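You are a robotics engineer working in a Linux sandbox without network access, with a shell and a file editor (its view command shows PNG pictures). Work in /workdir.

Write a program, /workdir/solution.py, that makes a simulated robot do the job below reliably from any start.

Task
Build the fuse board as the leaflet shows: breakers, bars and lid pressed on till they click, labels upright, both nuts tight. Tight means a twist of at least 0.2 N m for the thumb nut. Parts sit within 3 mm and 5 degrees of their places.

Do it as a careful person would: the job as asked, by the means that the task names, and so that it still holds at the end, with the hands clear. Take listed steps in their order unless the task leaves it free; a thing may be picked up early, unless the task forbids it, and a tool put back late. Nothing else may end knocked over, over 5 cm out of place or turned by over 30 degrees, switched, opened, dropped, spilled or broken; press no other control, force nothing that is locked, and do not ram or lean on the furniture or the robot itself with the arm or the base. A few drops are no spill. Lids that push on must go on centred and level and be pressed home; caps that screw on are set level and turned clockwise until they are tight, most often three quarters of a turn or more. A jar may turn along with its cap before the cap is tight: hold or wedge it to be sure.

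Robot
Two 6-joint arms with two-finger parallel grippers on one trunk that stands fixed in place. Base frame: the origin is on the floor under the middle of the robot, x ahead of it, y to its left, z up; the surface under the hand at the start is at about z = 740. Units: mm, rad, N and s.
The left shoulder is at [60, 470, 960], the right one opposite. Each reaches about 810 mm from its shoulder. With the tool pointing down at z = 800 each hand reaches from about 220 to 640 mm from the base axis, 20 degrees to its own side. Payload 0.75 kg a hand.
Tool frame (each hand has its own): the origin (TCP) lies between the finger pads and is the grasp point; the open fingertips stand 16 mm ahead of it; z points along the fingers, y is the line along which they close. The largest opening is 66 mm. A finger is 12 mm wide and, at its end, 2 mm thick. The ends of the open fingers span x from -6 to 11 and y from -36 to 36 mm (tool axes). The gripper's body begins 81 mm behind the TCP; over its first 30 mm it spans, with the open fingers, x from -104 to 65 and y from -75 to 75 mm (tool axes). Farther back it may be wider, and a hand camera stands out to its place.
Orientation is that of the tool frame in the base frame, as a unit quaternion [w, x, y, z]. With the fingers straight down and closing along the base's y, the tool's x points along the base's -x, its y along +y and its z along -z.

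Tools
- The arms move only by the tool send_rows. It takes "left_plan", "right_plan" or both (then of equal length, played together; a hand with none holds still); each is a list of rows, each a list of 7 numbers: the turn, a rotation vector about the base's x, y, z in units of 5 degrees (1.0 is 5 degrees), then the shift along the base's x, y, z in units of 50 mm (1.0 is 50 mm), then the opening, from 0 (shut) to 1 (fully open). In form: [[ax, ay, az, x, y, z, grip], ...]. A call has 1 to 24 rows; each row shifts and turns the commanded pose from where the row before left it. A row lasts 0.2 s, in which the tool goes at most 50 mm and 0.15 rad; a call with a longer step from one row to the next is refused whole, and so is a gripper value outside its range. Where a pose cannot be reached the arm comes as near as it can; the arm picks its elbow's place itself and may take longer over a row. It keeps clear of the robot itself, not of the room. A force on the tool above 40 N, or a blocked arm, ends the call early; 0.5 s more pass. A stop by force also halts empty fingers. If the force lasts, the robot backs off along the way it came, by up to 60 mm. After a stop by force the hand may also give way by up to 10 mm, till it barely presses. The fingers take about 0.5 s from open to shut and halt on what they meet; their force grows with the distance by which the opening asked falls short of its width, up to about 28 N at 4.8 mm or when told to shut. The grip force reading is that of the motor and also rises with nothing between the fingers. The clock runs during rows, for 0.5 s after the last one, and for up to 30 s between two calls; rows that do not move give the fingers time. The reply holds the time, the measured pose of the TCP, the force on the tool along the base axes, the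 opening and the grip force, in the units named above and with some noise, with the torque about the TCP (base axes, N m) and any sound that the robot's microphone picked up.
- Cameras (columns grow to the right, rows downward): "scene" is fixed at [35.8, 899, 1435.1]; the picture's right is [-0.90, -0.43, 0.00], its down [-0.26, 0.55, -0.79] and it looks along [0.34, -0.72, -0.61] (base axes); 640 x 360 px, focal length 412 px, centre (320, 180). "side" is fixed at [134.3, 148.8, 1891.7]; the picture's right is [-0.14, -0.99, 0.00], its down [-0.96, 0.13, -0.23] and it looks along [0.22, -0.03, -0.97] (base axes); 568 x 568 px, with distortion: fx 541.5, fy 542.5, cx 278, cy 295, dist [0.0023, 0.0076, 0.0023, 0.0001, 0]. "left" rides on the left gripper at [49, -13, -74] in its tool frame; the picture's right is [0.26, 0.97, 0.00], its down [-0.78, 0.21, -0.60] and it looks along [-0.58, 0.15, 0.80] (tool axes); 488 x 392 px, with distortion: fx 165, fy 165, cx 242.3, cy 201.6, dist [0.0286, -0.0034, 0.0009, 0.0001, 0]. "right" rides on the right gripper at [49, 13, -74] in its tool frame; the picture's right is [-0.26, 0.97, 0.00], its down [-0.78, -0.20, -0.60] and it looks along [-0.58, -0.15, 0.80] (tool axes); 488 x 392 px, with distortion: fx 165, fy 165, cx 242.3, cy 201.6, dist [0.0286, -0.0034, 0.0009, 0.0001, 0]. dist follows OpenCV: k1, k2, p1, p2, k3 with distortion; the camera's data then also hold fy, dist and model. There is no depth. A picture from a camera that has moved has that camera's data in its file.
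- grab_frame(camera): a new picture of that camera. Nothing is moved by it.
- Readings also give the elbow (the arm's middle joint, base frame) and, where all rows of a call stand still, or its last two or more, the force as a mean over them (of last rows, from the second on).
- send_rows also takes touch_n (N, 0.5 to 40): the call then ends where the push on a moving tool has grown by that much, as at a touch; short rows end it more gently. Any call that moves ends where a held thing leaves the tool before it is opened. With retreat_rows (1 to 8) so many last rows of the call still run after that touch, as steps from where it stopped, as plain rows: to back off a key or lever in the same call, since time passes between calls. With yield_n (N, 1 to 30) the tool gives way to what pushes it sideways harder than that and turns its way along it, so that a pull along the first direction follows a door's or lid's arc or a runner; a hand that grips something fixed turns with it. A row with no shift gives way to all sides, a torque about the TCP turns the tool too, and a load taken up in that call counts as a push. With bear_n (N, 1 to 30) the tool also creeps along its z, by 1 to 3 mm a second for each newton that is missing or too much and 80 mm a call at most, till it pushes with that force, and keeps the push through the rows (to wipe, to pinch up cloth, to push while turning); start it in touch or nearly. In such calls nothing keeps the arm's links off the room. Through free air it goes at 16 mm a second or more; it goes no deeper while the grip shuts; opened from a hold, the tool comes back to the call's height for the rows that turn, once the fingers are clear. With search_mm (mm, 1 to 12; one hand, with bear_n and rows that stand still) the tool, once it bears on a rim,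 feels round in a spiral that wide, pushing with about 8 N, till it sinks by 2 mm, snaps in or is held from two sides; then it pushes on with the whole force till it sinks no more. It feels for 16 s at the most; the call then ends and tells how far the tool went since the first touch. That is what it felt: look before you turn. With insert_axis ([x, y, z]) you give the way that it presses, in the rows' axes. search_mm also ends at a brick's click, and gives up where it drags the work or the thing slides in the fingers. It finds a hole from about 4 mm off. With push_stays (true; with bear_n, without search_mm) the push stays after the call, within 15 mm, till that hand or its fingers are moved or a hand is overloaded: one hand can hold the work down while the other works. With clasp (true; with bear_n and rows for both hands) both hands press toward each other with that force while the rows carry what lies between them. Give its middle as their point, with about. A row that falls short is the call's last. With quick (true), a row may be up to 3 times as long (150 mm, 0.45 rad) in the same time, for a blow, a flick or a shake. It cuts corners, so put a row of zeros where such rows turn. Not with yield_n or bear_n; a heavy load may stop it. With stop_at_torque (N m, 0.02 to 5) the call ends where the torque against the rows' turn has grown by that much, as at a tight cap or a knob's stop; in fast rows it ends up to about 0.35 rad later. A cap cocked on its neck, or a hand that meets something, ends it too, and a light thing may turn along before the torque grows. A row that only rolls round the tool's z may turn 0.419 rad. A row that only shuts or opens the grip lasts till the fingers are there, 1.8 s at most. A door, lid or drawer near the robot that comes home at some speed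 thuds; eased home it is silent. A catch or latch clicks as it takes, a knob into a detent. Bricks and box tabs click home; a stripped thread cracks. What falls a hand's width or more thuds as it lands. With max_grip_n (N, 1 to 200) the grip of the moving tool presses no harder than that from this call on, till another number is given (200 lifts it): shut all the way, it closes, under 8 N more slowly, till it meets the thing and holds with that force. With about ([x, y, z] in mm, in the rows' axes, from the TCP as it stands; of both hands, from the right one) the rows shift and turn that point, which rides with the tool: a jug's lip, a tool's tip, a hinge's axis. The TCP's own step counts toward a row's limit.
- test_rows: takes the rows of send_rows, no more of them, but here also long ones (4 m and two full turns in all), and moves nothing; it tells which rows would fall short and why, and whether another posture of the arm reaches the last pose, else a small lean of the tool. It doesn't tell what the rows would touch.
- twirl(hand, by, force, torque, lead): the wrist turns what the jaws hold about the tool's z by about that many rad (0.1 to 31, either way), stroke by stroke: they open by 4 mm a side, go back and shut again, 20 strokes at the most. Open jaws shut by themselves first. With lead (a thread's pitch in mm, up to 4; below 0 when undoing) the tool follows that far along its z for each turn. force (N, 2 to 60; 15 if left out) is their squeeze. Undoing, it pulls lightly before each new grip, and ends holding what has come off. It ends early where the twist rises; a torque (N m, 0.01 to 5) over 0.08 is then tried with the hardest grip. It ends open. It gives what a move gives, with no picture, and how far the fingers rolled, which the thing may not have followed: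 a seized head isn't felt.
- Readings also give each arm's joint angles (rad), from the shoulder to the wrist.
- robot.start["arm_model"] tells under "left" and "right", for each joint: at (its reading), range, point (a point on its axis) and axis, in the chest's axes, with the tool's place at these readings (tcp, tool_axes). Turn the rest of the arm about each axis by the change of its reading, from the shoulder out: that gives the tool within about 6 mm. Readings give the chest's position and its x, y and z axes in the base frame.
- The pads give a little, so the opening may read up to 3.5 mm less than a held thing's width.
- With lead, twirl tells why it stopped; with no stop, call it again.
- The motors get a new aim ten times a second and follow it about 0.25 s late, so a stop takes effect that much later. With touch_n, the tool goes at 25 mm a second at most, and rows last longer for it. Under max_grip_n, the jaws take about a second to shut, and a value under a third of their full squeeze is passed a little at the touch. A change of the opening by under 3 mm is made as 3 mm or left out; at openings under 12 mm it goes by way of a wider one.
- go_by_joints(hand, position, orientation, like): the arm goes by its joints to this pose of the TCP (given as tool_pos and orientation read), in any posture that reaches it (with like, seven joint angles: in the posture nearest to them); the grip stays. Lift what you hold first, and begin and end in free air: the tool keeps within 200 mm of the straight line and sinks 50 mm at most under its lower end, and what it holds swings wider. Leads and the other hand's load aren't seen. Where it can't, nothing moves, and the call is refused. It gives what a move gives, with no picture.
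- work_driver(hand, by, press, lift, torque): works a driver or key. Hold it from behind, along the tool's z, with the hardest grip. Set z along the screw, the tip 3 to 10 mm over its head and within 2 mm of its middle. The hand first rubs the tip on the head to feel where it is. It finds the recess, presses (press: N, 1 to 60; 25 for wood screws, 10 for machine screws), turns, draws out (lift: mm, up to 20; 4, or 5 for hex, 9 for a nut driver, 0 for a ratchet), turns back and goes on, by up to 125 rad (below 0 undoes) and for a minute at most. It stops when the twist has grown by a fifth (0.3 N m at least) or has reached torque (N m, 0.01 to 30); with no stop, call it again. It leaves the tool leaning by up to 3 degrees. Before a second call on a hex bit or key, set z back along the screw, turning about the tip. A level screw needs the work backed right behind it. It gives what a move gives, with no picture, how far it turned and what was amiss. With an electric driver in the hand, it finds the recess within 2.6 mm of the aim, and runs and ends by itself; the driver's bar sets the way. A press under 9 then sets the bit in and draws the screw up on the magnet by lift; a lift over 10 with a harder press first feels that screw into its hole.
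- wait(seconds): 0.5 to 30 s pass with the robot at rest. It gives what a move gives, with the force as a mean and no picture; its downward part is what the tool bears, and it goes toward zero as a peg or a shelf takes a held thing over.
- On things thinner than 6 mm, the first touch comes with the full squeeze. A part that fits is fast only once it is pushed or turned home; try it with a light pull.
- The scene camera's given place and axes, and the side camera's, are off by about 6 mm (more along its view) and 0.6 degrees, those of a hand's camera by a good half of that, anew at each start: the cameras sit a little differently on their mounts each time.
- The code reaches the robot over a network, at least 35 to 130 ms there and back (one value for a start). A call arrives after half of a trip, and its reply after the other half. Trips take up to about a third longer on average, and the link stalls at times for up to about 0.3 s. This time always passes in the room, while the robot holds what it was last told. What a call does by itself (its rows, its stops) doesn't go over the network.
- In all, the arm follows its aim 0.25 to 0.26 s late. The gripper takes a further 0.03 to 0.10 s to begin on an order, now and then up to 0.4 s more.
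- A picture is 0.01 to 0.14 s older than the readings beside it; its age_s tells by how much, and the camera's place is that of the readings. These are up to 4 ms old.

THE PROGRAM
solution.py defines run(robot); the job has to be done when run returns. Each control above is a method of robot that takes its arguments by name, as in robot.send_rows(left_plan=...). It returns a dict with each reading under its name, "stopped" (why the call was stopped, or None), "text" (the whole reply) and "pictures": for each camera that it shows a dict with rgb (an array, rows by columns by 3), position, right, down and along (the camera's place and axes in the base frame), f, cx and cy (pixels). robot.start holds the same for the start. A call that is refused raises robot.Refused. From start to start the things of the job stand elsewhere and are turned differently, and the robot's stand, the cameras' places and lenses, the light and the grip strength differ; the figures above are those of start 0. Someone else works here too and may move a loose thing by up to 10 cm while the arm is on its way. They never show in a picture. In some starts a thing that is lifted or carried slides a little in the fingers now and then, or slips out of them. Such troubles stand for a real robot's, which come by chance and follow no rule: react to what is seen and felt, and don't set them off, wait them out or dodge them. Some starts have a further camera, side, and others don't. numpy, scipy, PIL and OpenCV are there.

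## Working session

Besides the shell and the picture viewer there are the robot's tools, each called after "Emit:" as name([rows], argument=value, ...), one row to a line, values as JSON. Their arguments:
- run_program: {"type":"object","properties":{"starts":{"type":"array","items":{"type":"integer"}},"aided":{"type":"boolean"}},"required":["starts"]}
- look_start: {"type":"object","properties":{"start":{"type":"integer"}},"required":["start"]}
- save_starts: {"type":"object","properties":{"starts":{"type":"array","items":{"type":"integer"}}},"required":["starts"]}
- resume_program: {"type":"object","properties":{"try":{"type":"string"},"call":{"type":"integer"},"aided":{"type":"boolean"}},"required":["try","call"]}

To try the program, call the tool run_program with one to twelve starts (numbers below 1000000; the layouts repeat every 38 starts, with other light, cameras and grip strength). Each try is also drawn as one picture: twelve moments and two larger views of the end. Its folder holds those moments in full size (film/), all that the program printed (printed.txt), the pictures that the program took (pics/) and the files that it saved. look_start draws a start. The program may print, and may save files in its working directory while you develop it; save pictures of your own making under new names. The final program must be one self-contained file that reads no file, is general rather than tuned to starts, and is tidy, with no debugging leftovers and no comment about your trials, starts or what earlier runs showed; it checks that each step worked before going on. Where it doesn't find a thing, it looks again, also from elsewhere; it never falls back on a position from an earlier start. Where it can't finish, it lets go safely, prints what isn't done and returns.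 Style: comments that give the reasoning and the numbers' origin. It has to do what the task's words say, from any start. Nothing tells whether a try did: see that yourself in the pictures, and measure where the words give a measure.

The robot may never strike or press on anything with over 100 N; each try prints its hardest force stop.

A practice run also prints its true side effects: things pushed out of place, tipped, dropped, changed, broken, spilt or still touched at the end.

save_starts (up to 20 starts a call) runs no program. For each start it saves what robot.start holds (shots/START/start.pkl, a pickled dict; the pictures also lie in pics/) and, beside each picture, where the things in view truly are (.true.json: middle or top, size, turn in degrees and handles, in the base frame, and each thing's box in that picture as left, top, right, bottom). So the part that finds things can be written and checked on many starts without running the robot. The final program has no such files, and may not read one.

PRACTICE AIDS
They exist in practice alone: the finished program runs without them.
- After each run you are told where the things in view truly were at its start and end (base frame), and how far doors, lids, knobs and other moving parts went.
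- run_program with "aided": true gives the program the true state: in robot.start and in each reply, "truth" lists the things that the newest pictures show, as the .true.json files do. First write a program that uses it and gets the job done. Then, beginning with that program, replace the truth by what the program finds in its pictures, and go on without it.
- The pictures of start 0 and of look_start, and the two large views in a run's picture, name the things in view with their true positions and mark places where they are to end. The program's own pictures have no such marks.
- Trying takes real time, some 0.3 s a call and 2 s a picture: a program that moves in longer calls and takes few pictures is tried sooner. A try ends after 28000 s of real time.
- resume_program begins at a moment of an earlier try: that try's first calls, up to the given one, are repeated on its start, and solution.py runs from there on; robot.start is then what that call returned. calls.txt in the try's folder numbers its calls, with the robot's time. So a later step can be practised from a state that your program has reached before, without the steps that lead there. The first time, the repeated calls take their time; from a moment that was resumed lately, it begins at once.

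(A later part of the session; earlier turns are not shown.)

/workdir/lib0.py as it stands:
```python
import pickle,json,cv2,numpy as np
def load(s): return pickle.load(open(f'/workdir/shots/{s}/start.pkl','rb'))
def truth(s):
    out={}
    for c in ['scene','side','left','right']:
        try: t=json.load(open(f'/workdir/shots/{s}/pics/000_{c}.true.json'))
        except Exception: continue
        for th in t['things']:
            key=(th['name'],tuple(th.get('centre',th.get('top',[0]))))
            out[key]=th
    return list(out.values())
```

View /workdir/v/side_0.png

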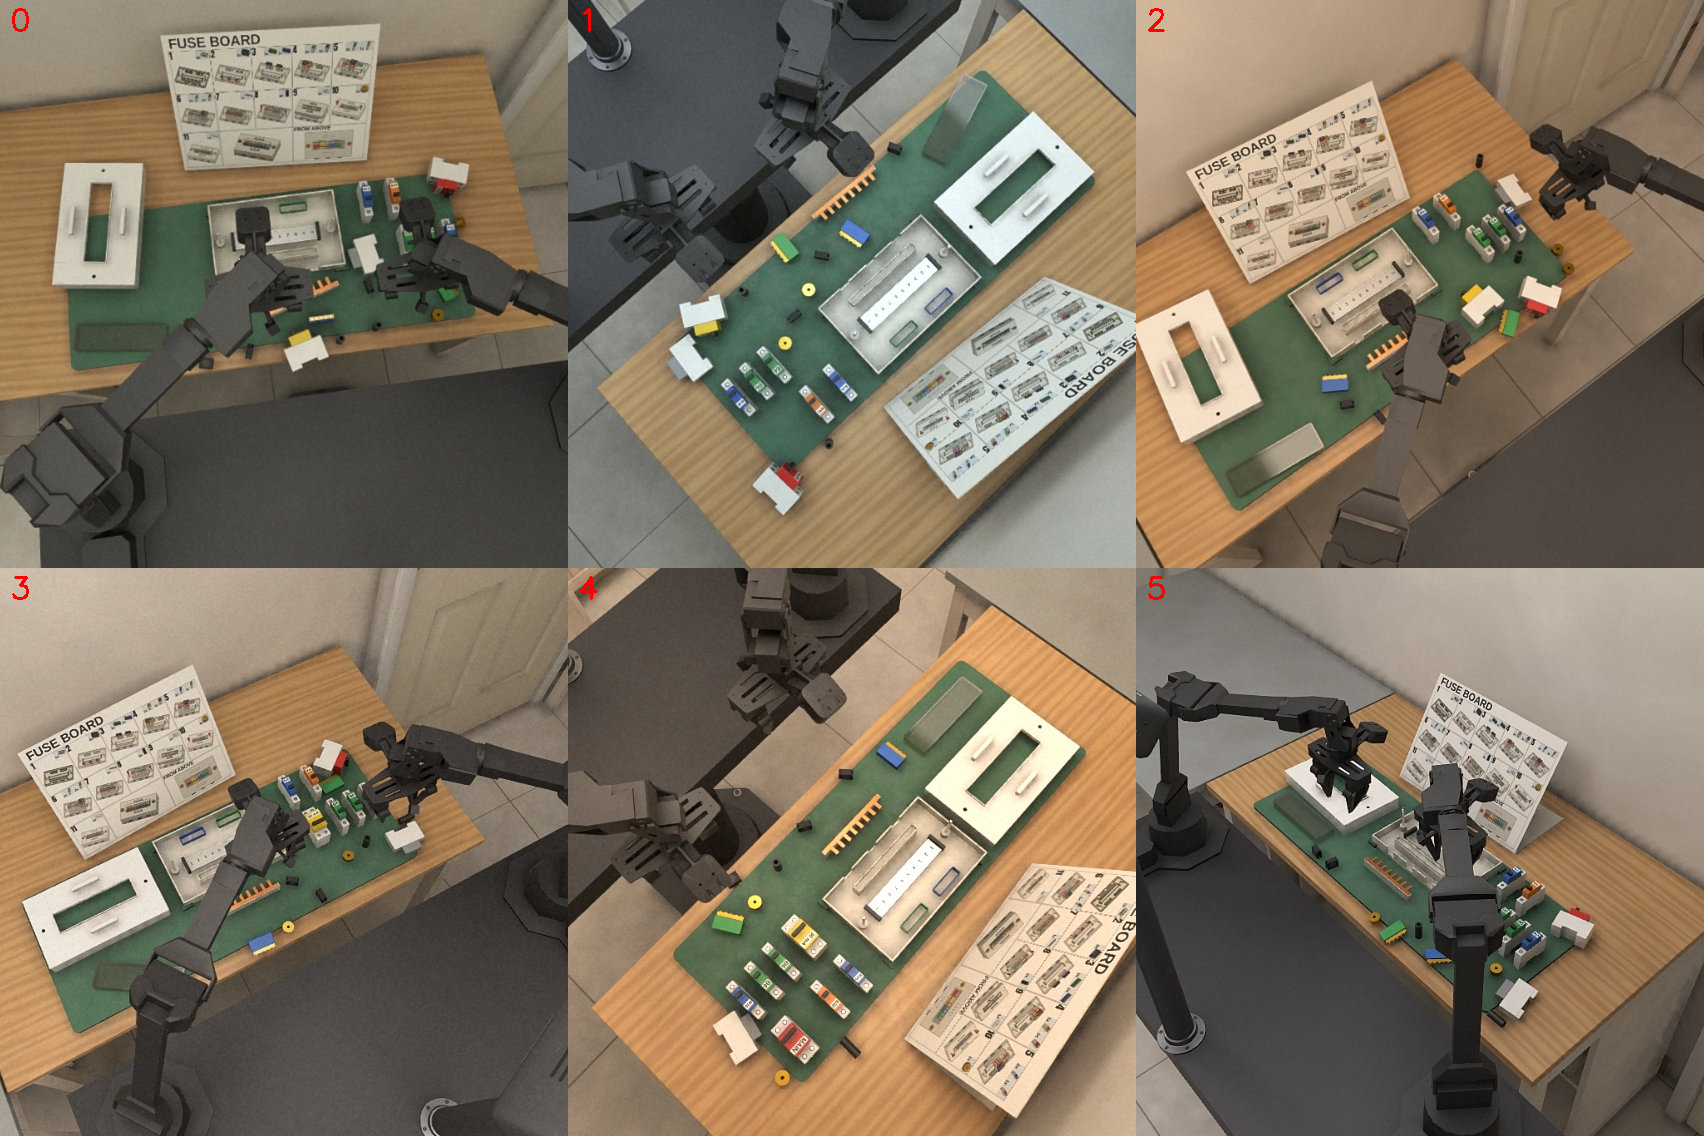

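View /workdir/v/side_6.png

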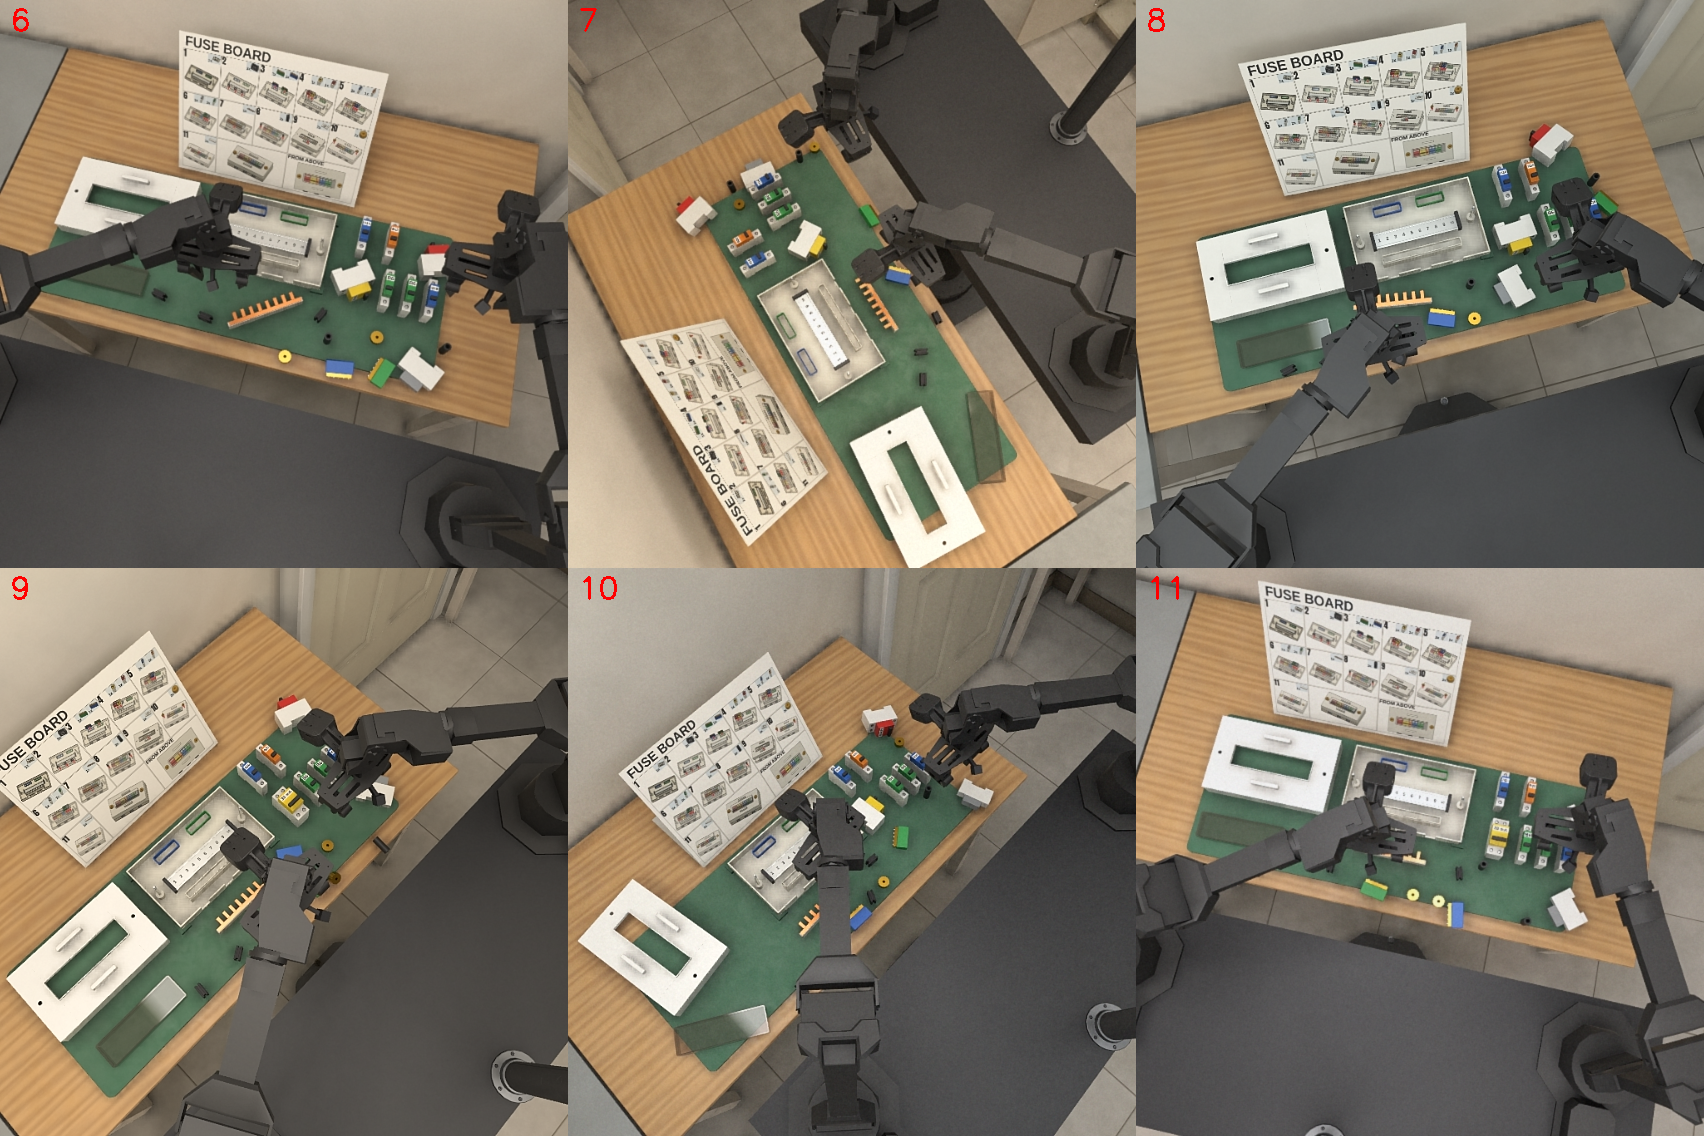

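View /workdir/v/side_12.png

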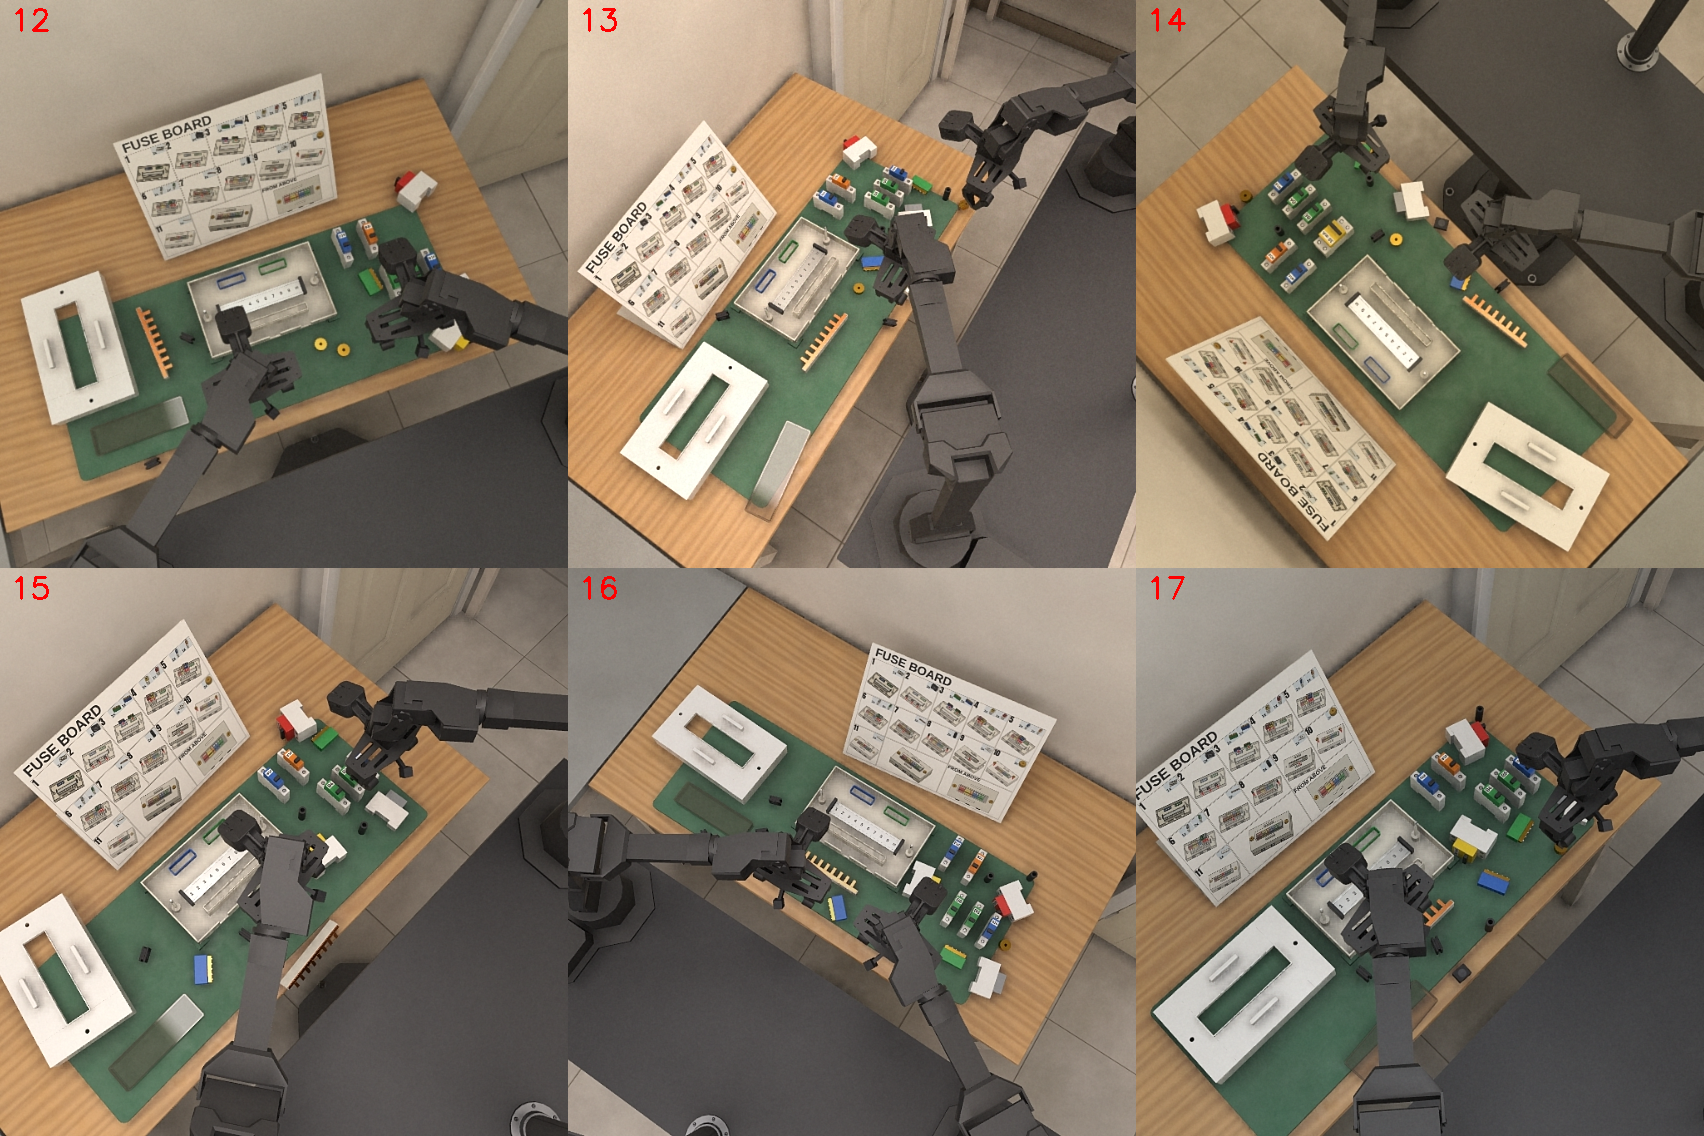

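```bash
cd /workdir; python3 -c "
from lib0 import *
import collections
D=collections.defaultdict(list)
for s in range(38):
    for t in truth(s): D[t['name']].append((s,t))
for n,l in D.items():
    print(n,len(l), set(tuple(t['size']) for s,t in l))
    if 'breaker' in n and 'orange' not in n: continue
    print('   ',' | '.join('%d:%d,%d y%d t%d'%(s,t['centre'][0],t['centre'][1],t['yaw'],t['tilt']) for s,t in l))
"
```

```text
cable grommet 114 {(29.0, 13.0, 23.0)}
    0:286,189 y162 t22 | 0:276,282 y77 t90 | 0:392,-84 y-167 t0 | 1:304,300 y26 t0 | 1:421,-84 y-93 t0 | 1:368,38 y36 t0 | 2:445,219 y-117 t0 | 2:383,177 y4 t18 | 2:391,58 y16 t35 | 3:379,-4 y-125 t0 | 3:367,223 y108 t0 | 3:316,-45 y3 t0 | 4:350,235 y-142 t0 | 4:364,97 y59 t0 | 4:332,-75 y-102 t90 | 5:317,239 y-11 t0 | 5:314,296 y82 t0 | 5:408,-34 y-52 t0 | 6:324,79 y81 t0 | 6:348,188 y-103 t0 | 6:387,-154 y153 t0 | 7:361,262 y-27 t0 | 7:391,316 y58 t0 | 7:285,214 y-98 t0 | 8:358,326 y102 t0 | 8:325,101 y55 t90 | 8:358,246 y118 t0 | 9:321,298 y-4 t0 | 9:321,193 y-58 t0 | 9:333,111 y-90 t0 | 10:321,111 y-27 t0 | 10:288,367 y5 t23 | 10:383,44 y-94 t0 | 11:291,291 y-173 t32 | 11:377,-150 y16 t0 | 11:332,133 y180 t0 | 12:504,227 y-134 t0 | 12:285,370 y96 t0 | 12:366,135 y-1 t0 | 13:336,129 y27 t19 | 13:675,326 y-132 t0 | 13:337,-75 y-93 t0 | 14:330,-33 y121 t90 | 14:448,-107 y-7 t0 | 14:332,154 y-4 t17 | 15:355,-13 y-97 t0 | 15:504,280 y122 t0 | 15:389,111 y-172 t0 | 16:304,403 y50 t0 | 16:468,315 y-72 t0 | 16:385,296 y131 t0 | 17:404,242 y-176 t0 | 17:278,113 y85 t90 | 17:346,109 y-23 t0 | 18:308,171 y170 t0 | 18:410,234 y-89 t0 | 18:353,-163 y127 t0 | 19:353,217 y-40 t0 | 19:336,132 y148 t19 | 19:410,357 y125 t0 | 20:458,269 y-77 t0 | 20:330,-134 y131 t90 | 20:432,41 y-93 t0 | 21:379,-79 y78 t0 | 21:407,275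 y13 t0 | 21:458,297 y164 t0 | 22:279,15 y92 t90 | 22:309,294 y61 t0 | 22:343,-111 y168 t0 | 23:392,223 y-143 t0 | 23:368,311 y132 t0 | 23:348,159 y-163 t0 | 24:282,172 y-113 t90 | 24:420,422 y-32 t0 | 24:319,80 y1 t0 | 25:341,284 y142 t0 | 25:393,-13 y179 t0 | 25:290,86 y-33 t24 | 26:449,31 y-93 t0 | 26:335,308 y-163 t20 | 26:458,115 y-12 t0 | 27:535,278 y-179 t0 | 27:280,380 y-46 t106 | 27:276,292 y52 t90 | 28:283,273 y177 t18 | 28:399,235 y61 t0 | 28:306,162 y-65 t0 | 29:345,104 y-5 t0 | 29:325,269 y-134 t0 | 29:464,-119 y-38 t0 | 30:426,200 y-39 t0 | 30:382,140 y-89 t0 | 30:328,74 y137 t90 | 31:358,130 y-122 t0 | 31:451,216 y63 t0 | 31:384,-5 y-90 t0 | 32:275,353 y88 t90 | 32:349,8 y-70 t0 | 32:396,-61 y-46 t0 | 33:352,62 y-79 t0 | 33:338,132 y132 t0 | 33:410,-44 y-140 t0 | 34:360,263 y-68 t0 | 34:301,213 y-19 t0 | 34:292,107 y6 t33 | 35:343,39 y56 t0 | 35:280,228 y-52 t90 | 35:285,155 y101 t0 | 36:291,421 y-177 t29 | 36:288,217 y180 t23 | 36:347,227 y59 t0 | 37:274,53 y109 t90 | 37:338,424 y-19 t0 | 37:303,500 y-175 t0
spacer sleeve 76 {(16.0, 15.0, 40.0)}
    0:301,-84 y64 t0 | 0:285,-4 y105 t0 | 1:650,-200 y-110 t0 | 1:317,-126 y155 t0 | 2:494,-278 y14 t0 | 2:746,-366 y59 t0 | 3:380,-204 y125 t0 | 3:394,-330 y179 t90 | 4:382,2 y-127 t0 | 4:709,-151 y-92 t90 | 5:305,-327 y2 t90 | 5:329,-62 y-116 t0 | 6:339,-179 y0 t0 | 6:379,-417 y64 t0 | 7:358,-297 y126 t0 | 7:539,-316 y55 t0 | 8:594,-404 y-159 t0 | 8:437,-81 y-41 t0 | 9:302,47 y127 t0 | 9:266,-198 y85 t90 | 10:470,-264 y55 t0 | 10:406,-184 y-91 t0 | 11:404,-197 y171 t0 | 11:303,-312 y-61 t0 | 12:394,47 y-142 t0 | 12:348,-171 y8 t0 | 13:390,-253 y-139 t0 | 13:473,-63 y156 t0 | 14:379,-204 y-122 t0 | 14:592,-257 y-163 t0 | 15:490,-153 y-137 t0 | 15:376,-220 y-166 t0 | 16:578,-207 y40 t0 | 16:635,-288 y-94 t0 | 17:632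,-317 y-87 t0 | 17:301,14 y-98 t0 | 18:303,-275 y-116 t0 | 18:575,-69 y-153 t0 | 19:437,-231 y69 t0 | 19:677,-216 y1 t0 | 20:661,-277 y20 t0 | 20:585,-284 y-2 t0 | 21:404,-237 y122 t0 | 21:540,-73 y-9 t0 | 22:659,-210 y-88 t90 | 22:459,-71 y140 t0 | 23:363,-26 y-28 t0 | 23:287,20 y160 t0 | 24:383,-116 y92 t0 | 24:382,-175 y-2 t0 | 25:582,-204 y-86 t0 | 25:591,-299 y-177 t0 | 26:376,-85 y-61 t0 | 26:335,-74 y168 t0 | 27:316,-38 y172 t0 | 27:396,-90 y44 t0 | 28:663,-120 y-97 t90 | 28:367,-333 y0 t90 | 29:290,-213 y97 t0 | 29:495,-377 y-1 t90 | 30:338,132 y-95 t0 | 30:714,-220 y90 t90 | 31:700,-263 y7 t0 | 31:716,-306 y89 t90 | 32:415,86 y40 t0 | 32:611,-346 y170 t0 | 33:354,-82 y-35 t0 | 33:287,-317 y-91 t0 | 34:363,-86 y-64 t0 | 34:304,2 y29 t0 | 35:421,-329 y-6 t90 | 35:418,-61 y-79 t0 | 36:473,-123 y-128 t0 | 36:379,-105 y-176 t0 | 37:529,-117 y-180 t0 | 37:325,7 y62 t0
front cover 38 {(280.0, 174.0, 50.0)}
    0:607,478 y-8 t0 | 1:530,415 y-90 t0 | 2:699,426 y-7 t0 | 3:530,415 y-90 t0 | 4:581,449 y-90 t0 | 5:502,442 y87 t0 | 6:530,315 y-90 t0 | 7:527,494 y85 t0 | 8:580,315 y-90 t0 | 9:530,415 y-90 t0 | 10:588,529 y-170 t0 | 11:530,315 y-90 t0 | 12:564,446 y1 t3 | 13:573,540 y91 t0 | 14:571,461 y106 t0 | 15:587,426 y-10 t0 | 16:515,510 y-93 t0 | 17:530,415 y-90 t0 | 18:530,415 y-90 t0 | 19:585,443 y93 t0 | 20:632,433 y-163 t0 | 21:580,415 y-90 t0 | 22:530,415 y-90 t0 | 23:530,415 y-90 t0 | 24:602,450 y179 t0 | 25:530,415 y-90 t0 | 26:580,465 y-90 t0 | 27:533,501 y-100 t0 | 28:581,451 y178 t0 | 29:530,365 y-90 t0 | 30:580,415 y-90 t0 | 31:580,365 y-90 t0 | 32:530,365 y-90 t0 | 33:530,415 y-90 t0 | 34:530,415 y-90 t0 | 35:530,415 y-90 t0 | 36:527,399 y-97 t0 | 37:611,571 y-167 t0
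neutral bar 38 {(56.0, 14.0, 34.0)}
    0:333,30 y-90 t0 | 1:379,117 y13 t90 | 2:498,214 y59 t90 | 3:283,126 y-94 t111 | 4:390,332 y-180 t90 | 5:320,-138 y-39 t90 | 6:288,-216 y-82 t112 | 7:308,83 y-45 t90 | 8:384,-5 y68 t90 | 9:393,-37 y-124 t90 | 10:310,166 y88 t90 | 11:286,-161 y-169 t92 | 12:313,226 y-148 t90 | 13:448,18 y-143 t90 | 14:380,80 y-156 t90 | 15:401,218 y-41 t90 | 16:330,48 y-136 t90 | 17:356,-60 y21 t90 | 18:330,58 y-45 t90 | 19:357,36 y44 t90 | 20:428,-105 y-139 t90 | 21:369,-198 y168 t90 | 22:364,-188 y136 t90 | 23:284,105 y68 t79 | 24:292,4 y-74 t111 | 25:328,-182 y-10 t90 | 26:409,84 y62 t90 | 27:359,206 y101 t90 | 28:285,-116 y85 t81 | 29:392,-160 y-95 t90 | 30:379,-181 y175 t90 | 31:344,54 y109 t74 | 32:366,-126 y-91 t90 | 33:300,6 y97 t90 | 34:378,197 y68 t90 | 35:365,-53 y-77 t90 | 36:389,-172 y102 t90 | 37:362,337 y89 t90
earth bar 38 {(56.0, 14.0, 34.0)}
    0:367,-247 y18 t90 | 1:305,-6 y-4 t90 | 2:387,-166 y128 t81 | 3:558,-214 y92 t90 | 4:389,-139 y-151 t90 | 5:291,-21 y-11 t92 | 6:300,-300 y159 t90 | 7:285,-80 y-90 t113 | 8:541,-419 y35 t100 | 9:312,-29 y-6 t90 | 10:374,-50 y127 t90 | 11:301,26 y81 t90 | 12:489,-189 y8 t90 | 13:464,-249 y176 t90 | 14:349,-252 y-146 t90 | 15:585,-324 y90 t90 | 16:379,-230 y94 t90 | 17:395,-181 y-77 t90 | 18:401,-245 y-92 t90 | 19:384,-216 y10 t90 | 20:385,-364 y-128 t83 | 21:419,-28 y99 t90 | 22:586,-222 y96 t90 | 23:313,-45 y54 t90 | 24:377,-40 y-166 t90 | 25:289,191 y119 t79 | 26:369,-214 y162 t90 | 27:400,2 y-38 t90 | 28:285,74 y45 t82 | 29:303,208 y-10 t90 | 30:432,-216 y-170 t90 | 31:337,-28 y-109 t106 | 32:310,-102 y159 t90 | 33:423,-303 y169 t90 | 34:328,-218 y7 t90 | 35:386,-165 y3 t90 | 36:284,-134 y133 t82 | 37:286,122 y-90 t113
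main switch 38 {(35.0, 81.0, 77.0)}
    0:611,-299 y-118 t90 | 1:643,-313 y-85 t77 | 2:390,-248 y180 t97 | 3:611,-249 y-126 t90 | 4:628,-205 y-90 t0 | 5:602,-277 y5 t90 | 6:567,-374 y8 t90 | 7:650,-303 y0 t92 | 8:707,-335 y0 t98 | 9:638,-295 y-26 t90 | 10:632,-259 y-90 t86 | 11:561,-406 y-109 t90 | 12:663,-362 y-16 t96 | 13:665,-250 y-65 t90 | 14:665,-358 y-90 t87 | 15:658,-296 y0 t92 | 16:551,-276 y160 t90 | 17:600,-257 y-102 t90 | 18:596,-287 y161 t90 | 19:618,-291 y131 t90 | 20:682,-356 y-48 t90 | 21:680,-232 y19 t90 | 22:601,-320 y-90 t93 | 23:561,-293 y-122 t90 | 24:648,-298 y-26 t76 | 25:549,-277 y-8 t90 | 26:622,-249 y-54 t90 | 27:572,-285 y20 t90 | 28:452,-325 y-97 t80 | 29:578,-305 y-90 t0 | 30:683,-299 y-49 t90 | 31:604,-316 y-135 t90 | 32:578,-305 y-90 t0 | 33:641,-272 y0 t88 | 34:579,-321 y-90 t97 | 35:583,-228 y86 t90 | 36:605,-278 y9 t90 | 37:606,-132 y-159 t90
trip switch 38 {(35.0, 81.0, 77.0)}
    0:281,76 y180 t79 | 1:307,-217 y-106 t90 | 2:461,-137 y5 t90 | 3:468,-115 y-90 t0 | 4:518,-65 y-90 t0 | 5:468,-115 y-90 t0 | 6:471,-210 y-144 t90 | 7:447,-89 y121 t90 | 8:510,-204 y-175 t90 | 9:468,-115 y-90 t0 | 10:472,-43 y-83 t90 | 11:468,-215 y-90 t0 | 12:319,-312 y-153 t90 | 13:335,10 y179 t79 | 14:518,-165 y-90 t0 | 15:404,-118 y-7 t90 | 16:484,-91 y-79 t90 | 17:443,-84 y102 t90 | 18:391,-75 y-21 t90 | 19:518,-115 y-90 t0 | 20:518,-165 y-90 t0 | 21:518,-115 y-90 t0 | 22:468,-115 y-90 t0 | 23:455,-100 y112 t90 | 24:446,-105 y-98 t90 | 25:326,-48 y73 t90 | 26:469,-32 y64 t90 | 27:461,-86 y97 t90 | 28:371,-193 y58 t90 | 29:468,-165 y-90 t0 | 30:352,-122 y155 t90 | 31:438,-116 y-66 t90 | 32:468,-165 y-90 t0 | 33:468,-115 y-90 t0 | 34:468,-115 y-90 t0 | 35:468,-115 y-90 t0 | 36:550,-373 y-90 t101 | 37:468,-15 y-90 t0
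orange breaker 38 {(17.0, 81.0, 77.0)}
    0:578,-165 y-90 t0 | 1:578,-165 y-90 t0 | 2:678,-215 y-90 t0 | 3:578,-165 y-90 t0 | 4:628,-115 y-90 t0 | 5:578,-165 y-90 t0 | 6:578,-265 y-90 t0 | 7:578,-165 y-90 t0 | 8:628,-265 y-90 t0 | 9:578,-165 y-90 t0 | 10:578,-115 y-90 t0 | 11:578,-265 y-90 t0 | 12:578,-215 y-90 t0 | 13:628,-115 y-90 t0 | 14:628,-215 y-90 t0 | 15:578,-215 y-90 t0 | 16:578,-165 y-90 t0 | 17:578,-165 y-90 t0 | 18:578,-165 y-90 t0 | 19:628,-165 y-90 t0 | 20:628,-215 y-90 t0 | 21:628,-165 y-90 t0 | 22:578,-165 y-90 t0 | 23:578,-165 y-90 t0 | 24:578,-165 y-90 t0 | 25:578,-165 y-90 t0 | 26:628,-115 y-90 t0 | 27:578,-165 y-90 t0 | 28:578,-165 y-90 t0 | 29:578,-215 y-90 t0 | 30:628,-165 y-90 t0 | 31:628,-215 y-90 t0 | 32:578,-215 y-90 t0 | 33:578,-165 y-90 t0 | 34:578,-165 y-90 t0 | 35:578,-165 y-90 t0 | 36:578,-215 y-90 t0 | 37:578,-65 y-90 t0
blue breaker 76 {(17.0, 81.0, 77.0)}
green breaker 76 {(17.0, 81.0, 77.0)}
blanking module 38 {(17.0, 81.0, 68.0)}
    0:460,-88 y96 t90 | 1:344,-298 y-93 t90 | 2:637,-373 y-95 t79 | 3:343,-294 y-131 t90 | 4:548,-265 y-90 t80 | 5:366,-317 y-90 t80 | 6:318,-371 y137 t90 | 7:466,-317 y-90 t101 | 8:408,-165 y100 t90 | 9:362,-287 y-69 t90 | 10:318,-265 y-90 t80 | 11:345,-394 y-179 t90 | 12:397,-359 y-90 t92 | 13:429,-153 y-53 t90 | 14:347,-113 y-180 t81 | 15:369,-299 y-83 t90 | 16:380,-322 y-90 t99 | 17:354,-303 y-50 t90 | 18:501,-314 y-90 t102 | 19:427,-319 y-90 t100 | 20:332,-255 y-180 t102 | 21:338,-286 y-180 t102 | 22:539,-269 y-14 t90 | 23:572,-204 y98 t0 | 24:365,-214 y-125 t90 | 25:387,-261 y20 t90 | 26:454,-269 y-90 t101 | 27:315,-138 y73 t90 | 28:404,-115 y-130 t90 | 29:374,-366 y-90 t92 | 30:403,-265 y-90 t0 | 31:428,-353 y-82 t90 | 32:333,-278 y-122 t90 | 33:347,-158 y118 t90 | 34:322,-276 y125 t90 | 35:299,-280 y177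 t90 | 36:312,-333 y170 t90 | 37:330,-136 y79 t90
```

```bash
cd /workdir; cat >> lib0.py <<'E'
def ray(p,u,v):
    K=np.array([[p['f'],0,p['cx']],[0,p.get('fy',p['f']),p['cy']],[0,0,1]])
    d=np.array(p.get('dist',np.zeros(5)),float)
    x,y=cv2.undistortPoints(np.array([[[u,v]]],float),K,d)[0,0]
    return np.array(p['position']),x*np.array(p['right'])+y*np.array(p['down'])+np.array(p['along'])
def onz(p,u,v,z):
    o,d=ray(p,u,v); return o+d*(z-o[2])/d[2]
def tri(*obs):
    A=np.zeros((3,3));b=np.zeros(3)
    for p,u,v in obs:
        o,d=ray(p,u,v); d=d/np.linalg.norm(d); M=np.eye(3)-np.outer(d,d); A+=M;b+=M@o
    return np.linalg.solve(A,b)
E
python3 -c "
from lib0 import *
P=load(0)['pictures'];s=P['side'];c=P['scene']
for a,b in [((555,512),(563,575)),((1101,479),(832,372)),((483,107),(364,269)),((1141,72),(697,118)),((624,617),(690,551)),((1000,568),(850,400)),((1037,792),(1002,440))]:
    print(tri((s,a[0]/3,a[1]/3),(c,b[0]/3,b[1]/3)).round())
for a in [(222,1108),(1428,950),(1330,520),(0,1200),(1655,975),(1452,163)]: print(onz(s,a[0]/3,a[1]/3,745).round())
"
```

```text
[718. 283. 746.]
[ 689. -137.  740.]
[ 869.  270. 1002.]
[ 838. -147. 1001.]
[611. 238. 776.]
[611. -42. 776.]
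[438. -40. 776.]
[299. 560. 745.]
[ 293. -304.  745.]
[ 631. -303.  745.]
[257. 715. 745.]
[ 254. -460.  745.]
[ 924. -465.  745.]
```

```bash
cd /workdir; cat > solution.py <<'E'
import numpy as np, os, pickle, time
from scipy.spatial.transform import Rotation as Rot
def q2R(q): return Rot.from_quat([q[1],q[2],q[3],q[0]]).as_matrix()
def run(robot):
    print(os.getcwd(), os.cpu_count(), os.path.exists('/workdir/lib0.py'))
    r=robot.start
    cmd={h:[np.array(r[h+'_tool_pos']),q2R(r[h+'_orientation'])] for h in('left','right')}
    def move(h,p,R,g=1,hold=2,**kw):
        p0,R0=cmd[h]; dp=np.array(p,float)-p0; dr=Rot.from_matrix(R@R0.T).as_rotvec()
        n=int(max(1,np.ceil(np.linalg.norm(dp)/35),np.ceil(np.linalg.norm(dr)/.12)))
        rows=[list(np.degrees(dr)/5/n)+list(dp/50/n)+[g]]*n+[[0]*6+[g]]*hold
        t=time.time()
        r=robot.send_rows(**{h+'_plan':rows},**kw); cmd[h]=[np.array(p,float),R]
        print('move',np.round(p),'err',np.round(np.array(r[h+'_tool_pos'])-p,1),np.round(np.degrees(Rot.from_matrix(q2R(r[h+'_orientation'])@R.T).as_rotvec()),1),r['stopped'],list(r['pictures']),round(time.time()-t,2))
        return r
    D=np.diag([-1.,1,-1])
    def tilt(a): return Rot.from_rotvec([0,-np.radians(a),0]).as_matrix()@D
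    r=move('left',[450,200,950],D); print(r['text']); print([k for k in r])
    for i in range(3): r=move('left',[450,200,950],D)
    for i in range(3): r=move('left',[450+2*(i+1),200,950],D)
    r=move('left',[450,200,950],D)
    n=np.array([-.866,0.06,.5]); c=np.array([778,67,872.]); up=np.array([.5,-.035,.866]); lf=np.array([.07,1,0])
    for h,a,b in [('left',140,50),('left',140,-20),('left',140,-80),('left',50,-80),('left',50,-20),('left',50,50)]:
        p=c+lf*a+up*b+n*45
        r=move(h,p,tilt(45))
        t=time.time(); g=robot.grab_frame(camera=h); print('grab',time.time()-t, list(g))
    move('left',[450,250,1000],D)
    for h,a,b in [('right',-140,50),('right',-140,-20),('right',-140,-80),('right',-50,-80),('right',-50,-20),('right',-50,50)]:
        p=c+lf*a+up*b+n*45
        r=move(h,p,Rot.from_rotvec([0,0,.5]).as_matrix()@tilt(50))
        g=robot.grab_frame(camera=h)
    move('right',[400,-250,1000],D)
    for p in [[450,200,920],[440,150,870],[440,220,870],[480,200,860]]:
        r=move('left',p,D); g=robot.grab_frame(camera='left'); print(g.get('truth'))
E
```

```text
(no output)
```

Emit:
run_program(starts=[0], aided=true)

```text
start 0: the program ran to its end; ended at 45 s after 42 calls; force stops 0; side effects: none; picture: runs/003_start0/film.png
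truly, at the start (base frame, mm): cable grommet middle [286.0, 189.0, 756.0], turned 162.0 degrees; cable grommet middle [276.0, 282.0, 746.0], turned 77.0 degrees; cable grommet middle [392.0, -84.0, 759.0], turned -167.0 degrees; spacer sleeve middle [301.0, -84.0, 768.0], turned 64.0 degrees; spacer sleeve middle [285.0, -4.0, 760.0], turned 105.0 degrees; front cover middle [607.0, 478.0, 773.0], turned -8.0 degrees; neutral bar middle [333.0, 30.0, 765.0], turned -90.0 degrees; earth bar middle [367.0, -247.0, 755.0], turned 18.0 degrees; main switch middle [611.0, -299.0, 766.0], turned -118.0 degrees; trip switch middle [281.0, 76.0, 763.0], turned 180.0 degrees; orange breaker middle [578.0, -165.0, 786.0], turned -90.0 degrees; blue breaker middle [468.0, -265.0, 786.0], turned -90.0 degrees; blue breaker middle [578.0, -105.0, 786.0], turned -90.0 degrees; green breaker middle [468.0, -220.0, 786.0], turned -90.0 degrees; green breaker middle [468.0, -175.0, 786.0], turned -90.0 degrees; blanking module middle [460.0, -88.0, 757.0], turned 96.0 degrees
truly, at the end (base frame, mm): cable grommet middle [286.0, 189.0, 756.0], turned 162.0 degrees; cable grommet middle [276.0, 282.0, 746.0], turned 77.0 degrees; cable grommet middle [392.0, -84.0, 759.0], turned -167.0 degrees; spacer sleeve middle [301.0, -84.0, 768.0], turned 64.0 degrees; spacer sleeve middle [285.0, -4.0, 760.0], turned 105.0 degrees; front cover middle [607.0, 478.0, 773.0], turned -8.0 degrees; neutral bar middle [333.0, 30.0, 765.0], turned -90.0 degrees; earth bar middle [367.0, -247.0, 755.0], turned 18.0 degrees; main switch middle [611.0, -299.0, 766.0], turned -118.0 degrees; trip switch middle [281.0, 76.0, 763.0], turned 180.0 degrees; orange breaker middle [578.0, -165.0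, 786.0], turned -90.0 degrees; blue breaker middle [468.0, -265.0, 786.0], turned -90.0 degrees; blue breaker middle [573.0, -103.0, 786.0], turned -90.0 degrees; green breaker middle [468.0, -220.0, 786.0], turned -90.0 degrees; green breaker middle [468.0, -175.0, 786.0], turned -90.0 degrees; blanking module middle [460.0, -88.0, 757.0], turned 96.0 degrees
 'blanking module', 'centre': [460.0, -88.0, 757.0], 'size': [17.0, 81.0, 68.0], 'yaw': 96.0, 'tilt': 90, 'foot_top_z': [748.0, 765.0]}]
move [480 200 860] err [-105.8    3.9  -54.2] [-0.7  8.8  0.1] None [] 1.09
[{'name': 'cable grommet', 'centre': [286.0, 189.0, 756.0], 'size': [29.0, 13.0, 23.0], 'yaw': 162.0, 'tilt': 23, 'foot_top_z': [740.0, 772.0]}, {'name': 'cable grommet', 'centre': [276.0, 282.0, 746.0], 'size': [29.0, 13.0, 23.0], 'yaw': 77.0, 'tilt': 90, 'foot_top_z': [740.0, 753.0]}, {'name': 'cable grommet', 'centre': [392.0, -84.0, 759.0], 'size': [29.0, 13.0, 23.0], 'yaw': -167.0, 'tilt': 0, 'foot_top_z': [748.0, 771.0]}, {'name': 'spacer sleeve', 'centre': [301.0, -84.0, 768.0], 'size': [16.0, 15.0, 40.0], 'yaw': 64.0, 'tilt': 0, 'foot_top_z': [748.0, 788.0]}, {'name': 'spacer sleeve', 'centre': [285.0, -4.0, 760.0], 'size': [16.0, 15.0, 40.0], 'yaw': 105.0, 'tilt': 0, 'foot_top_z': [740.0, 780.0]}, {'name': 'front cover', 'centre': [607.0, 478.0, 773.0], 'size': [280.0, 174.0, 50.0], 'yaw': -8.0, 'tilt': 0, 'foot_top_z': [748.0, 798.0]}, {'name': 'neutral bar', 'centre': [333.0, 30.0, 765.0], 'size': [56.0, 14.0, 34.0], 'yaw': -90.0, 'tilt': 0, 'foot_top_z': [748.0, 782.0]}, {'name': 'earth bar', 'centre': [367.0, -247.0, 755.0], 'size': [56.0, 14.0, 34.0], 'yaw': 18.0, 'tilt': 90, 'foot_top_z': [748.0, 762.0]}, {'name': 'main switch', 'centre': [611.0, -299.0, 766.0], 'size': [35.0, 81.0, 77.0],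 'yaw': -118.0, 'tilt': 90, 'foot_top_z': [748.0, 783.0]}, {'name': 'trip switch', 'centre': [281.0, 76.0, 763.0], 'size': [35.0, 81.0, 77.0], 'yaw': 180.0, 'tilt': 79, 'foot_top_z': [736.0, 789.0]}, {'name': 'orange breaker', 'centre': [578.0, -165.0, 786.0], 'size': [17.0, 81.0, 77.0], 'yaw': -90.0, 'tilt': 0, 'foot_top_z': [748.0, 825.0]}, {'name': 'blue breaker', 'centre': [468.0, -265.0, 786.0], 'size': [17.0, 81.0, 77.0], 'yaw': -90.0, 'tilt': 0, 'foot_top_z': [748.0, 825.0]}, {'name': 'blue breaker', 'centre': [573.0, -103.0, 786.0], 'size': [17.0, 81.0, 77.0], 'yaw': -90.0, 'tilt': 0, 'foot_top_z': [748.0, 825.0]}, {'name': 'green breaker', 'centre': [468.0, -220.0, 786.0], 'size': [17.0, 81.0, 77.0], 'yaw': -90.0, 'tilt': 0, 'foot_top_z': [748.0, 825.0]}, {'name': 'green breaker', 'centre': [468.0, -175.0, 786.0], 'size': [17.0, 81.0, 77.0], 'yaw': -90.0, 'tilt': 0, 'foot_top_z': [748.0, 825.0]}, {'name': 'blanking module', 'centre': [460.0, -88.0, 757.0], 'size': [17.0, 81.0, 68.0], 'yaw': 96.0, 'tilt': 90, 'foot_top_z': [748.0, 765.0]}]
```

```bash
cd /workdir; ls runs/003_start0 runs/003_start0/pics | head -60; grep -v "^\[{" runs/003_start0/printed.txt | cut -c1-600; head -8 runs/003_start0/calls.txt | cut -c1-300
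```

```text
runs/003_start0:
calls.txt
film
film.png
pics
printed.txt
solution.py

runs/003_start0/pics:
000_left.json
000_left.png
000_right.json
000_right.png
000_scene.json
000_scene.png
000_side.json
000_side.png
012_left.json
012_left.png
014_left.json
014_left.png
016_left.json
016_left.png
019_left.json
019_left.png
021_left.json
021_left.png
023_left.json
023_left.png
027_right.json
027_right.png
029_right.json
029_right.png
032_right.json
032_right.png
034_right.json
034_right.png
036_right.json
036_right.png
038_right.json
038_right.png
042_left.json
042_left.png
044_left.json
044_left.png
047_left.json
047_left.png
049_left.json
049_left.png
/workdir/runs/003_start0 2 True
move [450 200 950] err [-4.2  2.4 -0.2] [ 0.   0.5 -0.1] None [] 1.63
t: 2.2
left_tool_pos: [445.8, 202.4, 949.8]
left_orientation: [-0.004, 0.001, 1.0, 0.0]
left_contact_force: [-11.6, 6.5, -1.6]
left_mean force: [-10.57, 6.64, -2.14]
left_wrist_torque: [0.2, 0.27, 0.01]
left_opening: 66.0
left_grasp_force: 0.0
left_joint angles: [0.604, 0.422, 0.0, 1.351, 0.005, 1.377, 0.6]
left_elbow: [206.0, 368.9, 1209.0]
right_tool_pos: [333.8, -116.8, 985.0]
right_orientation: [-0.004, 0.0, 1.0, -0.004]
right_contact_force: [-1.8, -0.2, -1.9]
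right_mean force: [-1.05, -1.48, -1.17]
right_wrist_torque: [0.15, -0.13, -0.01]
right_opening: 66.0
right_grasp_force: 0.0
right_joint angles: [0.911, 0.325, 0.0, 1.382, 0.002, 1.449, 0.909]
right_elbow: [153.0, -350.0, 1225.0]
left joints allow a turn about the tool's z of: [3.665, -2.443]
chest position: [-0.1, 0.1, 960.0]
chest axes: [[1.0, 0.0, 0.0], [0.0, 1.0, 0.0], [0.0, 0.0, 1.0]]
['stopped', 'text', 't', 'left_tool_pos', 'left_orientation', 'left_contact_force', 'left_mean force', 'left_wrist_torque', 'left_opening', 'left_grasp_force', 'left_joint angles', 'left_elbow', 'right_tool_pos', 'right_orientation', 'right_contact_force', 'right_mean force', 'right_wrist_torque', 'right_opening', 'right_grasp_force', 'right_joint angles', 'right_elbow', "left joints allow a turn about the tool's z of", 'chest position', 'chest axes', 'truth', 'pictures']
move [450 200 950] err [-3.8  2.3 -0.1] [-0.1  0.5 -0.1] None [] 1.0
move [450 200 950] err [-3.4  2.1  0. ] [-0.1  0.3 -0.1] None [] 0.94
move [450 200 950] err [-3.1  2.   0.1] [-0.1  0.3  0. ] None [] 0.71
move [452 200 950] err [-3.4  1.2  0.3] [-0.2  0.2 -0.1] None [] 1.46
move [454 200 950] err [-2.6  1.4  0.2] [-0.3  0.1  0. ] None [] 0.67
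move [456 200 950] err [-2.9  1.3  0.8] [-0.3  0.1  0. ] None [] 0.73
move [450 200 950] err [ 0.4  2.3 -2.6] [ 0.   0.6 -0.1] None [] 0.62
move [774. 208. 938.] err [-68.7  -3.1   3.8] [-0.8  8.7 -0.8] None [] 1.48
grab 1.042281150817871 ['stopped', 'text', 'taken', 'truth', 'pictures']
move [739. 210. 877.] err [-69.1   1.6 -26.1] [ 0.7 11.  -0.5] None [] 1.28
grab 0.794835090637207 ['stopped', 'text', 'taken', 'truth', 'pictures']
move [709. 212. 825.] err [-71.8   3.4 -22.5] [ 0.7 10.8 -0.5] None [] 1.08
grab 0.8008894920349121 ['stopped', 'text', 'taken', 'truth', 'pictures']
move [703. 122. 825.] err [-69.6   0.2   0.4] [-0.1  9.  -0.8] None [] 1.39
grab 1.0978550910949707 ['stopped', 'text', 'taken', 'truth', 'pictures']
move [733. 120. 877.] err [-65.9  -1.4   1.2] [-0.3  8.7 -0.7] None [] 1.18
grab 0.7601065635681152 ['stopped', 'text', 'taken', 'truth', 'pictures']
move [768. 118. 938.] err [-100.9    1.1  -59.5] [-0.3  8.7 -0.7] None [] 0.61
grab 0.6847364902496338 ['stopped', 'text', 'taken', 'truth', 'pictures']
move [ 450  250 1000] err [-100.2    0.6  -63.6] [-0.1  9.2 -0.1] None [] 2.38
move [754. -72. 938.] err [-97.1  -8.7  12.9] [-2.4 10.9 -5.6] None [] 2.58
move [719. -70. 877.] err [-100.3  -14.7  -18.6] [-4.  13.3 -5.8] None [] 1.29
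move [689. -68. 825.] err [-96.4 -15.2  -3.9] [-3.6 11.7 -5.6] None [] 1.35
move [696.  22. 825.] err [-97.9 -12.5   6.8] [-2.7 11.4 -5.8] None [] 1.68
move [726.  20. 877.] err [-127.9   -9.9  -43.7] [-2.6 11.5 -5.7] None [] 0.69
move [761.  18. 938.] err [-161.5   -9.4 -103.4] [-3.  11.7 -5.3] None [] 0.73
move [ 400 -250 1000] err [-155.6   -7.   -86.9] [-3.  10.5 -5.7] None [] 2.73
move [450 200 920] err [-106.6    4.7  -53.8] [-0.2  9.1 -0.2] None [] 1.62
move [440 150 870] err [-105.7    8.3  -53.2] [-0.1  8.9 -0.1] None [] 1.24
move [440 220 870] err [-104.5    2.2  -62.3] [ 0.2 10.   0.1] None [] 1.17
move [480 200 860] err [-105.8    3.9  -54.2] [-0.7  8.8  0.1] None [] 1.09
1 2.2 s send_rows
2 3.4 s send_rows
3 4.6 s send_rows
4 5.9 s send_rows
5 7.1 s send_rows
6 8.3 s send_rows
7 9.6 s send_rows
8 10.8 s send_rows
```

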